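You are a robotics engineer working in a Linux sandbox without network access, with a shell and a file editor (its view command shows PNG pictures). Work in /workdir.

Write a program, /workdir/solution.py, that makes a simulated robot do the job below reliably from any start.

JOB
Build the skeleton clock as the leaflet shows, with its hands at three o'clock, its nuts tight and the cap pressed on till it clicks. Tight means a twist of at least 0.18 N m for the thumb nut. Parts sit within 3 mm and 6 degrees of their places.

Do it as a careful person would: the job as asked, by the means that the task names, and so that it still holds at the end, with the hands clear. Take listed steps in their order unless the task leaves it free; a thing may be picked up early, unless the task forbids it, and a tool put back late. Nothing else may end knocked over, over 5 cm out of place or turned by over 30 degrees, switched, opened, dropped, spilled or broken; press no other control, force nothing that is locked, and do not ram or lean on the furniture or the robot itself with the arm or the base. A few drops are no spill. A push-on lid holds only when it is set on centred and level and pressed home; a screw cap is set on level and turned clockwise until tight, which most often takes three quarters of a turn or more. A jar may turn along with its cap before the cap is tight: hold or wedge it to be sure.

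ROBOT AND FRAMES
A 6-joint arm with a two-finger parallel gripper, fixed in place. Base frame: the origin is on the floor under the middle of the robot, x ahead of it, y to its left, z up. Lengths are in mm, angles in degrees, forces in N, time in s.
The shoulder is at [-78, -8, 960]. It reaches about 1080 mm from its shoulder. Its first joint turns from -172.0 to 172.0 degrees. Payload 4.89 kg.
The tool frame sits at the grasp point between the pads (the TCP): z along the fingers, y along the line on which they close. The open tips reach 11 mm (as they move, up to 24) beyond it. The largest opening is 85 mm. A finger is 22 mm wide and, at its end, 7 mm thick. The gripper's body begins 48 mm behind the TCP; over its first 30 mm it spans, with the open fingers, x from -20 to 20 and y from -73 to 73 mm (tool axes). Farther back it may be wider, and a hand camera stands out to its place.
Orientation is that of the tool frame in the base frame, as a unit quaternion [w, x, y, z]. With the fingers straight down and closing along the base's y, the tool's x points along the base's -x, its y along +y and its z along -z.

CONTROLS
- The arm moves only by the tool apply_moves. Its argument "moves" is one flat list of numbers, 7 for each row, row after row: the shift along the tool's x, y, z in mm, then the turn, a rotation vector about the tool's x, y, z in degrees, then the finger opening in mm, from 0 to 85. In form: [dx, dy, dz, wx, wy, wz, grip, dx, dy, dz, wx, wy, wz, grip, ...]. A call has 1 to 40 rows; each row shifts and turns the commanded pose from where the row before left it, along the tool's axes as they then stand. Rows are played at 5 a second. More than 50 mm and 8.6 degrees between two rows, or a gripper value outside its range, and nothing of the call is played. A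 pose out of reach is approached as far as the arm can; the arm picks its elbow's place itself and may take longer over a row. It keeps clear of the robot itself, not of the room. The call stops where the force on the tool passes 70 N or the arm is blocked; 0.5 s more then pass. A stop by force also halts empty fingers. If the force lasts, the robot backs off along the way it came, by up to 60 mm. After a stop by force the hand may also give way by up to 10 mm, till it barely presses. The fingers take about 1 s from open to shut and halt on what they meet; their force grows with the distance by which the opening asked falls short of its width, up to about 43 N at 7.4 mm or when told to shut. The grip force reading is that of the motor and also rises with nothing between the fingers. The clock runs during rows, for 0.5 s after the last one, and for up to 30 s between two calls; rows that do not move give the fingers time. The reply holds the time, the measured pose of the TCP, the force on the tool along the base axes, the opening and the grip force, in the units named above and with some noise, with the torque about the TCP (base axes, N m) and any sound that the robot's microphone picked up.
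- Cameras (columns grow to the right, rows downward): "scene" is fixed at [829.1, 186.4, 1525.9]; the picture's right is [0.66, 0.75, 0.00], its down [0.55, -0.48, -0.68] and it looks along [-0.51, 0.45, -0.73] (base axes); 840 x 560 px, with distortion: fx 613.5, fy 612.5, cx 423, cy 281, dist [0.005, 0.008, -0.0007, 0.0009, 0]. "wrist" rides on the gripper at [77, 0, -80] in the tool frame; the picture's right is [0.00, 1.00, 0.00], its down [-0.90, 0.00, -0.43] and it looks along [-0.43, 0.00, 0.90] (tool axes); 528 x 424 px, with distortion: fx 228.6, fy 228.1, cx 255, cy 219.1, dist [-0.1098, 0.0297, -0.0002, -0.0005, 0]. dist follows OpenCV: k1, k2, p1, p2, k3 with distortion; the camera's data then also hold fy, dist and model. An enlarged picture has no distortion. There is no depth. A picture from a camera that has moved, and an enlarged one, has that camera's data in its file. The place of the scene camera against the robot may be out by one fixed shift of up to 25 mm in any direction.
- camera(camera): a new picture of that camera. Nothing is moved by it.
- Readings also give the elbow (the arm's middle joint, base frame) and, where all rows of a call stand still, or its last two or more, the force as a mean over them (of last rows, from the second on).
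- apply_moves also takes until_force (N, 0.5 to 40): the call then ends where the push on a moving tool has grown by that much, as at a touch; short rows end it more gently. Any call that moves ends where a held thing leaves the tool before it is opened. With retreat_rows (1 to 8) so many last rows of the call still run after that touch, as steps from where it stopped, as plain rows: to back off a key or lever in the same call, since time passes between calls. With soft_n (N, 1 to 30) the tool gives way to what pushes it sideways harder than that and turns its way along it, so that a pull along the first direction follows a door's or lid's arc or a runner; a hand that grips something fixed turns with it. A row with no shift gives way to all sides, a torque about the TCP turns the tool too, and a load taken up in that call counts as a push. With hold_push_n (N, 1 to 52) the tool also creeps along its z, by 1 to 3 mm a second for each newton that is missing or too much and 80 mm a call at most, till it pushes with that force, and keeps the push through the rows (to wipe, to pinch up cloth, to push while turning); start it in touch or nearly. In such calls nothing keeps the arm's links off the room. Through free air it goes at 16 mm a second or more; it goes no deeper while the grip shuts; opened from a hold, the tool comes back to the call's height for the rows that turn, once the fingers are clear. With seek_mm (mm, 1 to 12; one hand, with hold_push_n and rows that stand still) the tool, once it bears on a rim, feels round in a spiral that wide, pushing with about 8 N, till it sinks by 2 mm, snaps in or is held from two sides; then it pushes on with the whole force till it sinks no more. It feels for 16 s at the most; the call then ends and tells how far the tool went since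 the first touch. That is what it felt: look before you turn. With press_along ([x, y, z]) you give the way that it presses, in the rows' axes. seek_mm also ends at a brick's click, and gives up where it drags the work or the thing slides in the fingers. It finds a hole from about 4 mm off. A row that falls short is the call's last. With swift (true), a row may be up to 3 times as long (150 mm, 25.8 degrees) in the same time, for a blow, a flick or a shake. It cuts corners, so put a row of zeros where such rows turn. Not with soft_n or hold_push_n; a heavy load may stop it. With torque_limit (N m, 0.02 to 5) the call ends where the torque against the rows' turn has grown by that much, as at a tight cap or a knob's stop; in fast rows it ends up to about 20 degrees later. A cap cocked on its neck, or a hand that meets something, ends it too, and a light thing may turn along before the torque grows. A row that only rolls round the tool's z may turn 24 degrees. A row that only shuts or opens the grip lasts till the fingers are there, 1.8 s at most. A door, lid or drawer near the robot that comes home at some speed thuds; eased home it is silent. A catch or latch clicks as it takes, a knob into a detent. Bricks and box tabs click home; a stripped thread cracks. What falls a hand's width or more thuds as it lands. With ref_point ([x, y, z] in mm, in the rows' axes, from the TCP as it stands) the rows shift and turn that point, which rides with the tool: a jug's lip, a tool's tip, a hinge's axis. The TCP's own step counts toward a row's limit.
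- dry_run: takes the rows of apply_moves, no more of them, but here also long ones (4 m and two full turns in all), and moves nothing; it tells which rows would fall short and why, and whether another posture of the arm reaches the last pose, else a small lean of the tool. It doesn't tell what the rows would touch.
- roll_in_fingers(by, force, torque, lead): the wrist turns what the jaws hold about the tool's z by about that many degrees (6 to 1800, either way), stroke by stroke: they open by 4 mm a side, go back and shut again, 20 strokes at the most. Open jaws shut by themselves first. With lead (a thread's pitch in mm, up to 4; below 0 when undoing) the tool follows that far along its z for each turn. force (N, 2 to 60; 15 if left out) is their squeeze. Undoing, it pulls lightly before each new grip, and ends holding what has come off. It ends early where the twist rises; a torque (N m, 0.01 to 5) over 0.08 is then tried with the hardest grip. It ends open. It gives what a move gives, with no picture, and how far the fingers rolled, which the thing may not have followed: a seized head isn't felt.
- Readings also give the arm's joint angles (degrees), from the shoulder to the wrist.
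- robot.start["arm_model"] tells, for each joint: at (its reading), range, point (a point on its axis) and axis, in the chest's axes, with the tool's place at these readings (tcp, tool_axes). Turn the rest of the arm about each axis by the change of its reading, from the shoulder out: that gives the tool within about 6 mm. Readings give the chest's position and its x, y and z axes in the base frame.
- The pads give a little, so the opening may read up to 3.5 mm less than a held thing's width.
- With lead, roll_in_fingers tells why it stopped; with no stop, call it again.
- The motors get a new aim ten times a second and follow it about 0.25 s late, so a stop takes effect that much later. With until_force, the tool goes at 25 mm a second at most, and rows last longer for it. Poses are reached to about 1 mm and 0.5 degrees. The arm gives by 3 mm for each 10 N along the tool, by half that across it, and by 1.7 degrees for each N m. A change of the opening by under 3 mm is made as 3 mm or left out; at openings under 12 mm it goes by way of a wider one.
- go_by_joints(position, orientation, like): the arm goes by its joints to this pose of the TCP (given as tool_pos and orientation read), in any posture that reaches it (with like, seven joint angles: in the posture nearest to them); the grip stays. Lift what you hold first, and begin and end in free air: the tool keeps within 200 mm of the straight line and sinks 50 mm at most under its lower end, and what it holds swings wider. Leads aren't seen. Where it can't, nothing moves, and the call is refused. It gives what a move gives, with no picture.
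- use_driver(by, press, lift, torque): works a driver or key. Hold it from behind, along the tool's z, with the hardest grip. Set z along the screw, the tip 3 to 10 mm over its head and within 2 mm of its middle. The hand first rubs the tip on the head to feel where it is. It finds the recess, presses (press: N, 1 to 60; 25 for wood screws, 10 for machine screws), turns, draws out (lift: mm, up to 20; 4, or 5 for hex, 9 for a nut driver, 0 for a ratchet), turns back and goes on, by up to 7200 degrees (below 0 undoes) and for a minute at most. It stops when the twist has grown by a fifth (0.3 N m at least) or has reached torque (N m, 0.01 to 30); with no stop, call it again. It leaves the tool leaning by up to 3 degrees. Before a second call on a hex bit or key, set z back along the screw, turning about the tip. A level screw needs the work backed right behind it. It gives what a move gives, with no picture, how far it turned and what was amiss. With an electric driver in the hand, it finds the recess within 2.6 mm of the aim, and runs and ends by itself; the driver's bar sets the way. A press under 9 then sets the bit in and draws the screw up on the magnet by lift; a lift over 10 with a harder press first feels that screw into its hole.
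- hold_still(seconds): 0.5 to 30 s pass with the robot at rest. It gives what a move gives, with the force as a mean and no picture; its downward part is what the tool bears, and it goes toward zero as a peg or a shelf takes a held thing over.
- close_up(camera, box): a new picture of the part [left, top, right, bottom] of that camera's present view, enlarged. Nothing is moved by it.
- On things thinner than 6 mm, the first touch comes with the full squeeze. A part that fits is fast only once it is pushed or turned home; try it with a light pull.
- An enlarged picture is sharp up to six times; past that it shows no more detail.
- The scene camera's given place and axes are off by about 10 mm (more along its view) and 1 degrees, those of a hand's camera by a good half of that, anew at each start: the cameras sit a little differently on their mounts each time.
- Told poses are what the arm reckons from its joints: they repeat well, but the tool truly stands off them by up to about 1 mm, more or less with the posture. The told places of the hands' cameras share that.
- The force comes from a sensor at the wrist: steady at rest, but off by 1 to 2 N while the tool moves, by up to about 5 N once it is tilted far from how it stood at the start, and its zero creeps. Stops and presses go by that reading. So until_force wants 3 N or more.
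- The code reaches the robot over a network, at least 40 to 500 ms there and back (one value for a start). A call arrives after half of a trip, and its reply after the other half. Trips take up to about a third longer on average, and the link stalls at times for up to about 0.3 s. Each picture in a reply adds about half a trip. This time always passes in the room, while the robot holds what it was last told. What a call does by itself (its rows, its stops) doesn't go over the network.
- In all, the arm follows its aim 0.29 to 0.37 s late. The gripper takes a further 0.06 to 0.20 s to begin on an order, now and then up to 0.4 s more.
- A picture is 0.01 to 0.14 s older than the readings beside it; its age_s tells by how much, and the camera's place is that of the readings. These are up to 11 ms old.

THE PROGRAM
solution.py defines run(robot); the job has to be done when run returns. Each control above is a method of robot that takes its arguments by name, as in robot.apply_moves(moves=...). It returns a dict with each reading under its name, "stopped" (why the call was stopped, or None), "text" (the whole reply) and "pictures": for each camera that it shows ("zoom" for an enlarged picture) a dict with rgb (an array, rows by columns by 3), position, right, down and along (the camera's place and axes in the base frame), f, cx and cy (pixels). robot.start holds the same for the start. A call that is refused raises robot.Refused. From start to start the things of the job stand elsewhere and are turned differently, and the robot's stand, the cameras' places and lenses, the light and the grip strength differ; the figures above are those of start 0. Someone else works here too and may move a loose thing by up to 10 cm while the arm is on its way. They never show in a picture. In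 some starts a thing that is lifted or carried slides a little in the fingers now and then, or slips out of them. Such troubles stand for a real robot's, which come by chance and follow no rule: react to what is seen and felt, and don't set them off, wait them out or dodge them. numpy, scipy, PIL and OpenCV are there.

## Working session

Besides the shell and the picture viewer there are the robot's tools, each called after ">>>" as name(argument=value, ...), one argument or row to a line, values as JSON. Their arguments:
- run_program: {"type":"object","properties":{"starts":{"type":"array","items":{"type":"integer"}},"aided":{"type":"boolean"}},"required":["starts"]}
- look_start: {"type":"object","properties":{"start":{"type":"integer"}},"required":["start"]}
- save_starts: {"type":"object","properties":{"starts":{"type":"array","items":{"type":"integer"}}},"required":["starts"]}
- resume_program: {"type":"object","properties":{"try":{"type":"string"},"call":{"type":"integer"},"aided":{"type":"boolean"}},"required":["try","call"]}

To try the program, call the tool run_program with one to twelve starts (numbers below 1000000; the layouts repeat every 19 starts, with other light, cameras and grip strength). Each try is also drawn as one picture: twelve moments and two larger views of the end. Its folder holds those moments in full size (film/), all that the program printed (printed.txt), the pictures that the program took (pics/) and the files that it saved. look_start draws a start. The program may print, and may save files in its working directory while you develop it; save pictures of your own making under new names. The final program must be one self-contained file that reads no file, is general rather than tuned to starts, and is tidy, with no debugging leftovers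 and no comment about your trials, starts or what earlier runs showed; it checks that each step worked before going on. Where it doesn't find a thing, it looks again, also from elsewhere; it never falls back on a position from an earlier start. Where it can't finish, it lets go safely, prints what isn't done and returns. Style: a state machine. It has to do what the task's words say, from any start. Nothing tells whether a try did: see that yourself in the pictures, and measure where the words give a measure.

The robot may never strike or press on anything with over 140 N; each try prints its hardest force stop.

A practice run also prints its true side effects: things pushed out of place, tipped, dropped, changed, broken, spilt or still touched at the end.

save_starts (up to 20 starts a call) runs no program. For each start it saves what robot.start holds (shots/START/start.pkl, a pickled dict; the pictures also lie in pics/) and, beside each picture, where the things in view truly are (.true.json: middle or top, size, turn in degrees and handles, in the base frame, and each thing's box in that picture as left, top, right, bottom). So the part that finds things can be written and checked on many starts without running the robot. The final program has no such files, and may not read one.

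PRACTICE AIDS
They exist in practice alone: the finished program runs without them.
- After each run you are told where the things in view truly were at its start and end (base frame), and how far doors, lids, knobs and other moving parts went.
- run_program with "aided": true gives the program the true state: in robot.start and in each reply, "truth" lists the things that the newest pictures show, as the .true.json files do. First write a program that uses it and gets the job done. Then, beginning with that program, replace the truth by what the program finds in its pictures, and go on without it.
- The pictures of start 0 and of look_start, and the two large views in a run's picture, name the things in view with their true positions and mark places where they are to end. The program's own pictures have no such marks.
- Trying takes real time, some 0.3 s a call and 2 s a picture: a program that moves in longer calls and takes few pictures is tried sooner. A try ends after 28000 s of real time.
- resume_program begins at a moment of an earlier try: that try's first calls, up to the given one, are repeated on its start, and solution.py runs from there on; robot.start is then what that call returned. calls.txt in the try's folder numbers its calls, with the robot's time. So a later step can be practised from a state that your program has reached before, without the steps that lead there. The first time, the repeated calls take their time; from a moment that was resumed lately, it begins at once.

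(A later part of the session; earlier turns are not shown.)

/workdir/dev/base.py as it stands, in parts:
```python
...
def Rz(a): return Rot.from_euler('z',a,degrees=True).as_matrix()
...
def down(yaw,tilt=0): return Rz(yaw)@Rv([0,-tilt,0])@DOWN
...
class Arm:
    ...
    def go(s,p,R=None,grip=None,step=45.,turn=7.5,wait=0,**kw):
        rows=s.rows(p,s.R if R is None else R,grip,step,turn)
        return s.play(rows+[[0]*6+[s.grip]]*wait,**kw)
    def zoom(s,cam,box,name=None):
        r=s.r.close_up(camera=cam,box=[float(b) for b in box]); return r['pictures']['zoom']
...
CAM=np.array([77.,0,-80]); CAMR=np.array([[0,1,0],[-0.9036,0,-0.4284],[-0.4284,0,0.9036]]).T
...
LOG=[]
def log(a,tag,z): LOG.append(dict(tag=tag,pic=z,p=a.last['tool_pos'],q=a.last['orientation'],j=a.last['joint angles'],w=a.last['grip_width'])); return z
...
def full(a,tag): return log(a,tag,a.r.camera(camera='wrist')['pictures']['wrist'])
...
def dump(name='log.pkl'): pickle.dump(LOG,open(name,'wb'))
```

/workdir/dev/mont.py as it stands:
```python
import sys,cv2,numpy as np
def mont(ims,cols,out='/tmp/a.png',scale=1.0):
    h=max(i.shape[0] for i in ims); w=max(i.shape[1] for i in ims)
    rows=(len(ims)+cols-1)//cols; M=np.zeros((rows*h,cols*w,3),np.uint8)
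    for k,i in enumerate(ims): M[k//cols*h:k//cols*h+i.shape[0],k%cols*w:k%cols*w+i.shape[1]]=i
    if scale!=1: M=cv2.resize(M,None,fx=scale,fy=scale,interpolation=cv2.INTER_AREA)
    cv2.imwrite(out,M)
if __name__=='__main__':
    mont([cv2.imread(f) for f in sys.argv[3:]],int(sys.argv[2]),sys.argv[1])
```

```bash
cd /workdir; sed -e "s/stopped in row \([0-9]*\):.*/STOP \1/" runs/006_start0/printed.txt | cut -c1-170 | head -82; python3 - <<'EOF'
import pickle,sys
sys.path.insert(0,'dev')
from mont import mont
L=pickle.load(open('runs/006_start0/log.pkl','rb'))
mont([l['pic']['rgb'][:,:,::-1] for l in L],2,'/tmp/a.png')
EOF
```

```text
 4.1 pos [379.9, 570.5, 900.0] err [-0.1  0.5  0. ] rot [0.1 0.1 0. ] F [-0.6, -0.4, 0.3] T [0.05, -0.1, 0.02] w 85.2 0.0 None {}
   still 5.5 [379.1, 570.7, 900.0] [0.0, -0.5, 0.866, 0.001] [-0.2, -0.2, 0.3]
   still 6.8 [379.1, 570.7, 900.0] [0.0, -0.5, 0.866, 0.001] [-0.4, -0.5, 0.4]
[0.2, 0, 0, 0, 0, 0, 85] 1 {} -> [-0.  -0.8 -0.3] 8.8 [379.8, 570.3, 900.3] [0.0, -0.5, 0.866, 0.001] [-0.4, -0.3, 0.2] 85.2 0.1 None {}
[0.2, 0, 0, 0, 0, 0, 85] 1 {} -> [0. 0. 0.] 10.0 [379.8, 570.3, 900.3] [0.0, -0.5, 0.866, 0.001] [-0.3, -0.4, 0.5] 85.2 0.1 None {}
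[0.2, 0, 0, 0, 0, 0, 85] 1 {} -> [0. 0. 0.] 11.1 [379.8, 570.3, 900.3] [0.0, -0.5, 0.866, 0.001] [-0.2, -0.2, 0.3] 85.2 0.0 None {}
[0.5, 0, 0, 0, 0, 0, 85] 1 {} -> [ 0.9  0.4 -0. ] 12.3 [379.0, 569.7, 900.3] [0.0, -0.5, 0.866, 0.001] [-0.1, -0.1, 0.4] 85.2 0.1 None {}
[-0.5, 0, 0, 0, 0, 0, 85] 1 {} -> [ 0.  -0.   0.1] 13.4 [379.0, 569.7, 900.2] [0.0, -0.5, 0.866, 0.001] [-0.4, -0.1, 0.2] 85.2 0.2 None {}
[1, 0, 0, 0, 0, 0, 85] 1 {} -> [0. 0. 0.] 14.6 [379.0, 569.7, 900.2] [0.0, -0.5, 0.866, 0.001] [-0.4, -0.1, 0.5] 85.2 0.0 None {}
[-1, 0, 0, 0, 0, 0, 85] 1 {} -> [0. 0. 0.] 15.7 [379.0, 569.7, 900.2] [0.0, -0.5, 0.866, 0.001] [-0.2, 0.3, 0.3] 85.2 0.1 None {}
[2, 0, 0, 0, 0, 0, 85] 1 {} -> [ 1.7 -0.7  0.2] 16.9 [378.8, 567.9, 900.0] [0.0, -0.5, 0.866, 0.001] [-0.7, -0.8, -0.1] 85.2 0.0 None {}
[-2, 0, 0, 0, 0, 0, 85] 1 {} -> [-1.8 -0.3 -0.3] 18.0 [379.9, 569.3, 900.3] [0.0, -0.5, 0.866, 0.001] [-0.2, 0.0, 0.4] 85.2 0.1 None {}
[5, 0, 0, 0, 0, 0, 85] 1 {} -> [5.  1.  0.3] 19.2 [376.5, 565.5, 900.0] [0.0, -0.5, 0.866, 0.001] [0.4, -0.4, 0.5] 85.2 0.2 None {}
[-5, 0, 0, 0, 0, 0, 85] 1 {} -> [-5.5 -1.  -0.4] 20.3 [380.1, 569.8, 900.4] [0.0, -0.5, 0.866, 0.001] [-1.3, -0.2, -0.2] 85.2 0.1 None {}
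[20, 0, 0, 0, 0, 0, 85] 1 {} -> [20.   0.7  0.6] 21.5 [369.5, 552.8, 899.8] [0.0, -0.5, 0.866, 0.001] [0.1, 0.2, -0.1] 85.2 0.1 None {}
[-20, 0, 0, 0, 0, 0, 85] 1 {} -> [-20.2  -0.1  -0.1] 22.6 [379.7, 570.2, 899.9] [0.0, -0.5, 0.866, 0.001] [-0.8, -0.2, 0.1] 85.2 0.1 None {}
[0, 0, 0.3, 0, 0, 0, 85] 1 {} -> [ 0.1 -0.  -0.2] 23.8 [379.7, 570.1, 900.1] [0.0, -0.5, 0.866, 0.001] [-0.8, -0.7, 0.0] 85.2 0.1 None {}
   still 25.1 [379.6, 570.1, 900.1] [0.0, -0.5, 0.866, 0.001] [-0.9, -0.7, 0.2]
[0, 0, 0.3, 0, 0, 0, 85] 1 {} -> [-0.  -0.1 -0. ] 26.3 [379.7, 570.1, 900.1] [0.0, -0.5, 0.866, 0.001] [-0.7, -0.7, 0.2] 85.2 0.0 None {}
   still 27.6 [379.7, 570.1, 900.1] [0.0, -0.5, 0.866, 0.001] [-0.2, -0.9, 0.1]
[0, 0, 0.3, 0, 0, 0, 85] 1 {} -> [ 0.2 -0.   1.2] 28.7 [379.6, 569.9, 898.9] [0.0, -0.5, 0.866, 0.001] [-0.5, -1.2, -0.1] 85.2 0.0 None {}
   still 30.0 [379.6, 569.9, 898.9] [0.0, -0.5, 0.866, 0.001] [-0.6, -1.1, -0.1]
[0, 0, 1, 0, 0, 0, 85] 1 {} -> [-0.3  0.1  1. ] 31.2 [379.6, 570.2, 897.9] [0.0, -0.5, 0.866, 0.001] [-0.3, -0.3, 0.7] 85.2 0.1 None {}
   still 32.5 [379.6, 570.1, 897.9] [0.0, -0.5, 0.866, 0.001] [-0.3, -0.7, 0.7]
[0, 0, -1, 0, 0, 0, 85] 1 {} -> [ 0.1 -0.  -1.1] 33.7 [379.6, 570.0, 899.0] [0.0, -0.5, 0.866, 0.001] [-0.4, -0.5, 0.4] 85.2 0.0 None {}
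   still 35.0 [379.6, 570.0, 899.0] [0.0, -0.5, 0.866, 0.001] [-0.3, -0.9, 0.4]
[0, 0, 10, 0, 0, 0, 85] 1 {} -> [-0.2  0.1 10.1] 36.1 [379.6, 570.2, 888.9] [0.0, -0.5, 0.866, 0.001] [-0.6, -0.6, 0.6] 85.2 0.0 None {}
   still 37.5 [379.6, 570.2, 889.1] [0.0, -0.5, 0.866, 0.001] [-0.5, -0.6, 0.5]
[0, 0, -10, 0, 0, 0, 85] 1 {} -> [  0.1   0.1 -10.5] 38.6 [379.5, 570.1, 899.6] [0.0, -0.5, 0.866, 0.001] [-0.2, 0.3, 0.2] 85.2 0.0 None {}
   still 39.9 [379.5, 570.0, 899.3] [0.0, -0.5, 0.866, 0.001] [-0.4, 0.0, 0.1]
[0, 0, 40, 0, 0, 0, 85] 1 {} -> [-0.2 -0.1 40.3] 41.1 [379.6, 570.2, 859.0] [0.0, -0.5, 0.866, 0.001] [-0.4, -0.5, 0.0] 85.2 0.0 None {}
   still 42.4 [379.5, 570.1, 859.2] [0.0, -0.5, 0.866, 0.001] [-0.6, -0.5, 0.2]
[0, 0, -40, 0, 0, 0, 85] 1 {} -> [  0.   0. -40.] 43.6 [379.5, 570.0, 899.2] [0.0, -0.5, 0.866, 0.001] [-0.7, -0.2, 0.8] 85.2 0.1 None {}
   still 44.9 [379.5, 570.0, 899.1] [0.0, -0.5, 0.866, 0.001] [-0.8, -0.5, 0.7]
[0, 0, 0, 0, 0, 0.3, 85] 1 {} -> [0. 0. 0.] 46.0 [379.5, 570.0, 899.1] [0.0, -0.5, 0.866, 0.001] [-0.8, -0.5, 0.9] 85.2 0.1 None {}
[0, 0, 0, 0, 0, 0.3, 85] 1 {} -> [-0.   0.  -0.1] 47.2 [379.5, 570.0, 899.2] [0.0, -0.496, 0.868, 0.001] [-0.5, -1.2, 0.7] 85.2 0.0 None {}
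[0, 0, 0, 0, 0, 1, 85] 1 {} -> [-0.1  0.1  0. ] 48.4 [379.5, 570.1, 899.2] [-0.001, -0.489, 0.872, 0.001] [-1.3, 0.0, 0.3] 85.2 0.0 None {}
[0, 0, 0, 0, 0, -1, 85] 1 {} -> [0. 0. 0.] 49.5 [379.5, 570.1, 899.2] [0.0, -0.495, 0.869, 0.001] [-1.0, -0.2, 0.4] 85.2 0.0 None {}
[0, 0, 0, 0, 0, 8, 85] 1 {} -> [0. 0. 0.] 50.6 [379.5, 570.1, 899.2] [0.0, -0.434, 0.901, 0.001] [-0.3, -1.4, 0.0] 85.2 0.1 None {}
[0, 0, 0, 0, 0, -8, 85] 1 {} -> [ 0.1  0.1 -0.1] 51.8 [379.4, 570.1, 899.3] [0.0, -0.495, 0.869, 0.001] [-0.6, 0.0, 0.1] 85.2 0.1 None {}
 54.6 pos [380.1, 569.5, 772.1] err [ 0.1 -0.5  0.1] rot [ 0.1  0.1 -0.2] F [0.0, 0.2, 0.6] T [-0.01, 0.0, 0.02] w 85.2 0.1 None {'mean force': [-0.06, 0.27, 0.18]}
[0, 0, 0.6, 0, 0, 0, 85] 40 {'until_force': 3} -> [-0.6  0.4 21.5] 63.4 [380.1, 570.2, 750.6] [0.001, -0.499, 0.867, 0.0] [-0.8, -0.5, 1.0] 85.2 0.1 STOP 40
   still 64.7 [380.1, 570.2, 750.6] [0.001, -0.499, 0.867, 0.0] [-0.7, -0.7, 0.7]
[0, 0, -10, 0, 0, 0, 85] 1 {} -> [ 0.3 -0.1 -9.9] 65.8 [380.0, 569.9, 760.5] [0.001, -0.499, 0.867, 0.0] [-0.9, -0.4, 0.6] 85.2 0.1 None {}
 67.8 pos [379.8, 569.9, 772.0] err [-0.2 -0.1  0. ] rot [ 0.2 -0.   0.3] F [-0.6, 0.4, -0.3] T [-0.07, -0.06, 0.01] w 66.4 0.1 None {'mean force': [-0.47, 0.28, -0.17]}
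[0, 0, 0.6, 0, 0, 0, 66] 40 {'until_force': 3} -> [ 0.  -0.7 14.9] 74.1 [380.4, 569.6, 757.1] [0.001, -0.502, 0.865, 0.001] [0.1, -0.3, 1.2] 66.4 0.1 STOP 28
   still 75.4 [380.4, 569.6, 757.1] [0.001, -0.502, 0.865, 0.001] [0.0, 0.0, 0.9]
[0, 0, -10, 0, 0, 0, 66] 1 {} -> [ -0.1   0.1 -10.5] 76.6 [380.3, 569.7, 767.6] [0.001, -0.502, 0.865, 0.001] [-0.1, -0.3, -0.4] 66.4 0.1 None {}
 78.5 pos [379.4, 570.1, 771.0] err [-0.6  0.1 -1. ] rot [-0.3  0.2 -0.3] F [-0.7, -0.2, 0.7] T [0.04, -0.1, 0.01] w 45.2 0.0 None {'mean force': [-0.59, -0.31, 0.61]}
[0, 0, 0.6, 0, 0, 0, 45] 40 {'until_force': 3} -> [-0.1 -0.6  9.3] 83.6 [379.9, 569.8, 761.7] [-0.003, -0.498, 0.867, -0.001] [-0.6, -0.2, 0.4] 45.2 0.2 STOP 21
   still 84.9 [379.9, 569.8, 761.8] [-0.003, -0.498, 0.867, -0.001] [-0.7, -0.4, 0.0]
[0, 0, -10, 0, 0, 0, 45] 1 {} -> [  0.2   0.2 -10. ] 86.1 [379.7, 569.8, 771.8] [-0.003, -0.498, 0.867, -0.001] [-0.8, -0.4, 0.2] 45.2 0.1 None {}
 88.0 pos [380.4, 570.4, 771.6] err [ 0.4  0.4 -0.4] rot [ 0.2 -0.   0.3] F [-0.4, -0.5, 0.8] T [0.08, -0.05, 0.01] w 30.4 0.1 None {'mean force': [-0.56, -0.51, 0.67]}
[0, 0, 0.6, 0, 0, 0, 30] 40 {'until_force': 3} -> [ 0.1 -0.1  8.2] 92.6 [380.4, 570.3, 763.4] [0.001, -0.502, 0.865, 0.001] [-0.3, -0.8, 0.8] 30.4 0.1 STOP 19
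   still 93.9 [380.4, 570.3, 763.4] [0.001, -0.502, 0.865, 0.001] [-0.6, -0.9, 0.5]
[0, 0, -10, 0, 0, 0, 30] 1 {} -> [ 0.1  0.2 -9.9] 95.1 [380.2, 570.3, 773.3] [0.001, -0.502, 0.865, 0.001] [-0.2, 0.2, -0.1] 30.4 0.0 None {}
 97.0 pos [379.8, 569.7, 771.6] err [-0.2 -0.3 -0.4] rot [ 0.2 -0.1 -0.2] F [0.1, 0.2, 0.0] T [-0.02, 0.03, 0.0] w 20.4 0.2 None {'mean force': [0.03, 0.14, 0.21]}
[0, 0, 0.6, 0, 0, 0, 20] 40 {'until_force': 3} -> [-0.   0.4  7.5] 101.3 [379.5, 569.9, 764.1] [0.001, -0.499, 0.867, 0.001] [-0.4, -0.2, 1.1] 20.4 0.0 STOP 17
   still 102.6 [379.5, 569.9, 764.1] [0.002, -0.499, 0.867, 0.001] [-0.8, -0.4, 0.9]
[0, 0, -10, 0, 0, 0, 20] 1 {} -> [-0.  -0.1 -9.9] 103.8 [379.6, 569.8, 774.0] [0.002, -0.499, 0.867, 0.001] [-0.4, 0.0, 0.1] 20.4 0.0 None {}
 105.7 pos [379.7, 570.2, 771.8] err [-0.3  0.2 -0.2] rot [-0.2  0.3  0.3] F [-0.1, -0.1, -0.4] T [0.02, -0.02, 0.01] w 0.0 31.5 None {'mean force': [-0.12, -0.27, -0.29]
[0, 0, 0.6, 0, 0, 0, 0] 40 {'until_force': 3} -> [-0.4 -1.   7.9] 109.9 [380.7, 570.0, 763.9] [-0.003, -0.502, 0.865, 0.0] [-0.6, -0.5, 1.2] 0.0 30.9 STOP 17
   still 111.2 [380.7, 570.1, 763.9] [-0.003, -0.502, 0.865, 0.0] [-0.9, -0.2, 0.9]
time_s: 111.2
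tool_pos: [380.7, 570.1, 763.9]
orientation: [-0.003, -0.502, 0.865, 0.0]
contact_force: [-0.9, -0.2, 0.9]
mean force: [-0.92, -0.3, 0.88]
ft_torque: [0.03, -0.11, 0.01]
grip_width: 0.0
gripper_force: 30.7
joint angles: [48.8, 39.4, 0.0, 96.7, 135.7, 90.0, -11.5]
elbow: [232.0, 206.9, 1289.1]
chest position: [-0.1, -0.2, 959.9]
chest axes: [[1.0, 0.0, 0.0], [0.0, 1.0, 0.0], [0.0, 0.0, 1.0]]
[0, 0, 1, 0, 0, 0, 0] 1 {} -> [0.  0.1 0. ] 112.4 [380.6, 570.1, 763.9] [-0.003, -0.502, 0.865, 0.0] [-1.2, -0.7, 3.5] 0.0 31.5 None {}
   still 113.7 [380.6, 570.1, 763.9] [-0.003, -0.502, 0.865, 0.0] [-1.4, -0.8, 3.2]
[0, 0, 1, 0, 0, 0, 0] 1 {} -> [ 0.1 -0.   0. ] 114.8 [380.6, 570.0, 763.9] [-0.002, -0.502, 0.865, 0.0] [-1.8, -1.5, 5.5] 0.0 30.9 None {}
   still 116.1 [380.6, 570.0, 763.9] [-0.002, -0.502, 0.865, 0.0] [-1.7, -1.4, 5.8]
[0, 0, 1, 0, 0, 0, 0] 1 {} -> [-0.  -0.   0.1] 117.3 [380.6, 570.0, 763.8] [-0.002, -0.502, 0.865, 0.0] [-2.2, -2.1, 8.0] 0.0 31.8 None {}
   still 118.6 [380.6, 570.0, 763.8] [-0.002, -0.502, 0.865, 0.0] [-2.4, -1.9, 7.9]
[0, 0, 1, 0, 0, 0, 0] 1 {} -> [0. 0. 0.] 119.8 [380.6, 570.0, 763.8] [-0.001, -0.502, 0.865, 0.0] [-2.7, -2.5, 10.2] 0.0 31.3 None {}
```

View /tmp/a.png

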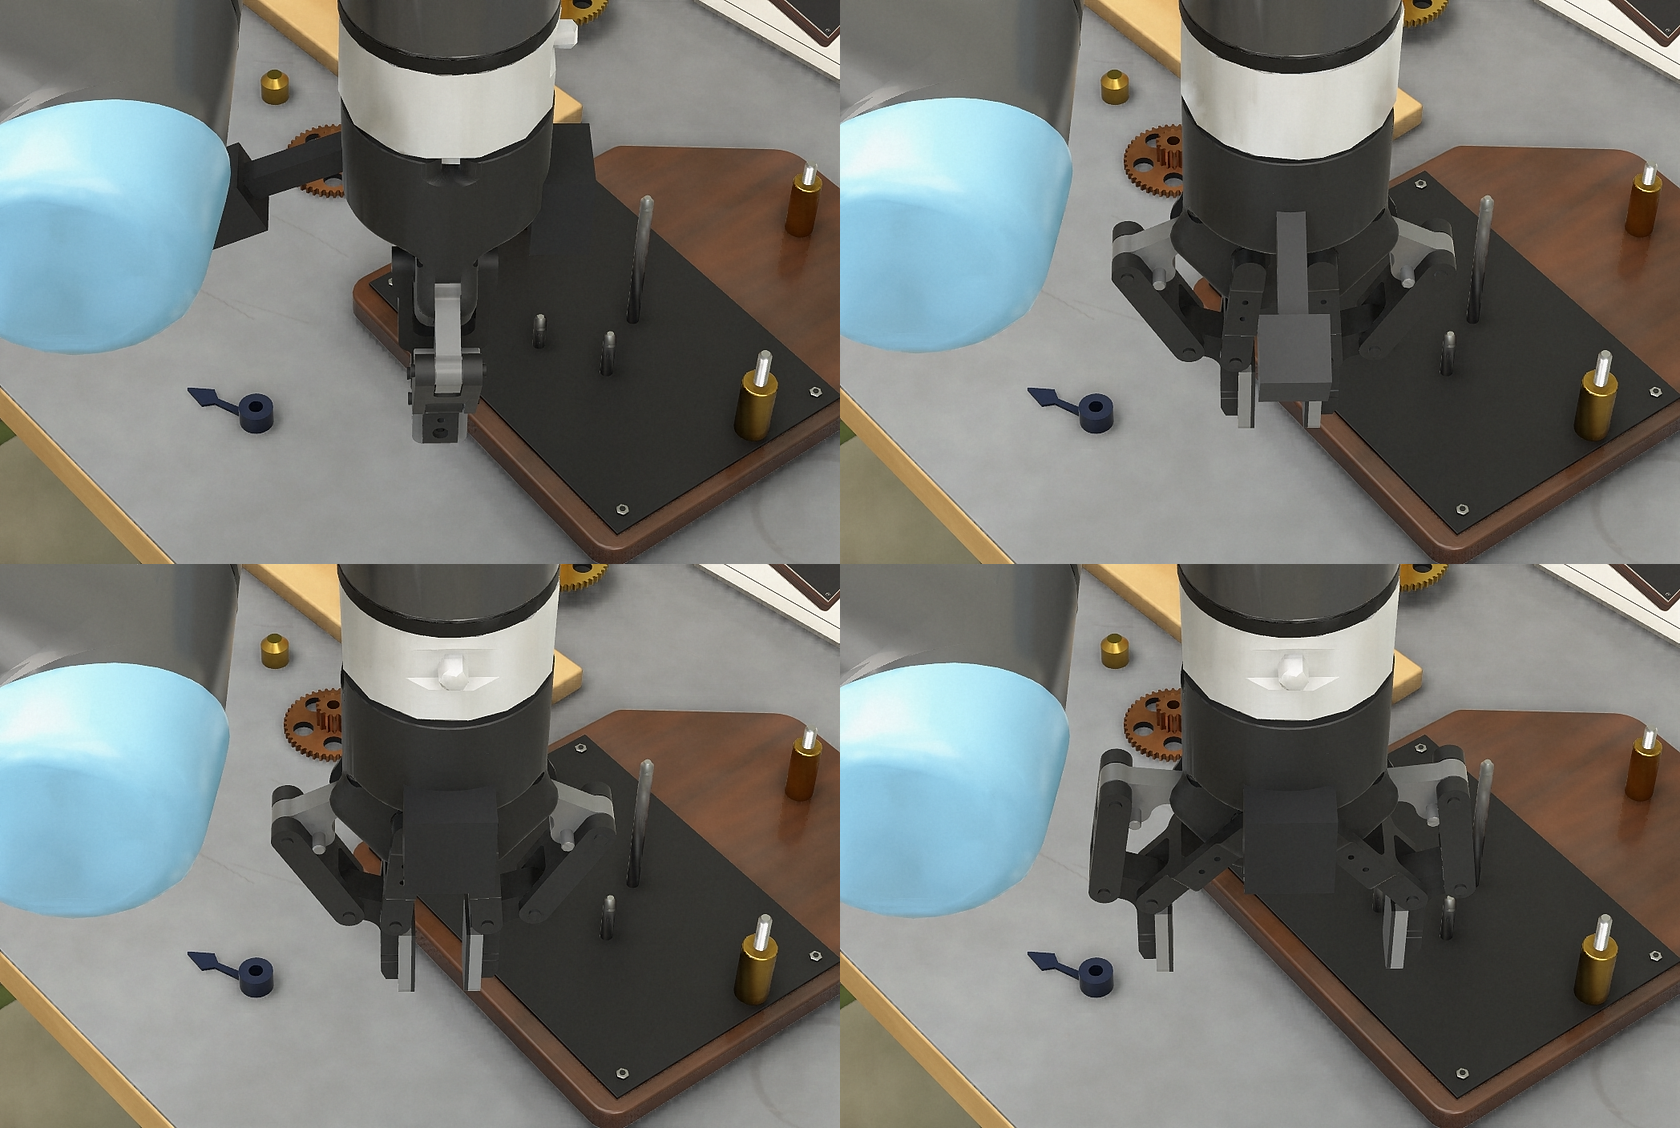

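```bash
cd /workdir; python3 - <<'EOF'
import json,sys; sys.path.insert(0,'dev')
from base import *
for s in list(range(22))+[37,38]:
    t=json.load(open(f'shots/{s}/pics/000_scene.true.json'))['things']
    d=pickle.load(open(f'shots/{s}/start.pkl','rb')); c=d['pictures']['scene']; P=c['position']+c['along']*(740-c['position'][2])/c['along'][2]
    az=lambda p:np.degrees(np.arctan2(p[1],p[0]-60)); r=lambda p:np.hypot(p[0]-60,p[1])
    A=np.array([az(x['centre']) for x in t]); Rr=np.array([r(x['centre']) for x in t])
    print(s,'look az %.0f r %.0f'%(az(P),r(P)),'board az %.0f'%A[0],'parts az rel %.0f..%.0f'%(A.min()-az(P),A.max()-az(P)),'rel board %.0f..%.0f'%(A.min()-A[0],A.max()-A[0]),'r %.0f..%.0f'%(Rr.min(),Rr.max()),'start az %.0f'%az(d['tool_pos']))
EOF
```

```text
0 look az 72 r 705 board az 67 parts az rel -28..19 rel board -24..24 r 581..968 start az 110
1 look az 40 r 815 board az 28 parts az rel -33..21 rel board -21..32 r 551..965 start az 74
2 look az 29 r 618 board az 24 parts az rel -31..34 rel board -27..39 r 500..888 start az -7
3 look az 66 r 770 board az 66 parts az rel -22..30 rel board -22..30 r 531..1042 start az 46
4 look az 20 r 746 board az 24 parts az rel -24..35 rel board -27..31 r 542..980 start az -3
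5 look az 28 r 587 board az 28 parts az rel -31..36 rel board -31..37 r 496..973 start az 10
6 look az 16 r 740 board az 22 parts az rel -20..38 rel board -26..32 r 536..1016 start az 5
7 look az 69 r 712 board az 68 parts az rel -25..37 rel board -24..37 r 546..919 start az 36
8 look az 27 r 848 board az 32 parts az rel -22..32 rel board -27..28 r 731..1023 start az 46
9 look az 27 r 721 board az 24 parts az rel -34..35 rel board -31..39 r 522..954 start az -5
10 look az 36 r 823 board az 31 parts az rel -25..27 rel board -20..32 r 661..1032 start az 70
11 look az 30 r 676 board az 28 parts az rel -34..31 rel board -33..33 r 573..956 start az 85
12 look az 30 r 704 board az 30 parts az rel -28..31 rel board -28..31 r 600..1004 start az 63
13 look az 55 r 772 board az 62 parts az rel -17..36 rel board -24..29 r 617..990 start az 27
14 look az 30 r 804 board az 18 parts az rel -31..23 rel board -19..35 r 544..1010 start az 32
15 look az 16 r 826 board az 24 parts az rel -19..37 rel board -26..29 r 539..975 start az -17
16 look az 27 r 699 board az 24 parts az rel -28..31 rel board -24..35 r 504..938 start az 43
17 look az 78 r 818 board az 78 parts az rel -30..26 rel board -30..26 r 630..1013 start az 108
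18 look az 20 r 749 board az 18 parts az rel -26..31 rel board -23..34 r 593..1063 start az 22
19 look az 75 r 719 board az 67 parts az rel -32..16 rel board -24..24 r 581..968 start az 116
20 look az 29 r 655 board az 28 parts az rel -22..32 rel board -21..32 r 551..965 start az -6
21 look az 33 r 687 board az 24 parts az rel -35..30 rel board -27..39 r 501..888 start az 68
37 look az 20 r 755 board az 18 parts az rel -25..32 rel board -23..34 r 593..1063 start az 12
38 look az 76 r 706 board az 67 parts az rel -33..15 rel board -24..24 r 581..968 start az 117
```

```bash
cd /workdir; cat > dev/e4.py <<'EOF'
def run(robot):
    a=Arm(robot)
    c=robot.start['pictures']['scene']; P=c['position']+c['along']*(740-c['position'][2])/c['along'][2]
    az0=np.degrees(np.arctan2(P[1],P[0]-60))
    a.go([a.p[0],a.p[1],max(a.p[2],1045)])
    poses=[(570,d) for d in (-33,-11,11,33)]+[(790,d) for d in (34,17,0,-17,-34)]
    for r,d in poses:
        az=az0+d; R=down(az); cpos=np.array([60,0,1120.])+Rz(az)@[r,0,0]
        a.go(cpos-R@CAM,R,wait=1)
        full(a,'wide'); log(a,'tile',a.zoom('wrist',[120,45,390,262]))
    pickle.dump((LOG,{k:v for k,v in robot.start.items() if k!='pictures'}),open('log.pkl','wb'))
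EOF
cat dev/base.py dev/e4.py > solution.py
```

```text
(no output)
```

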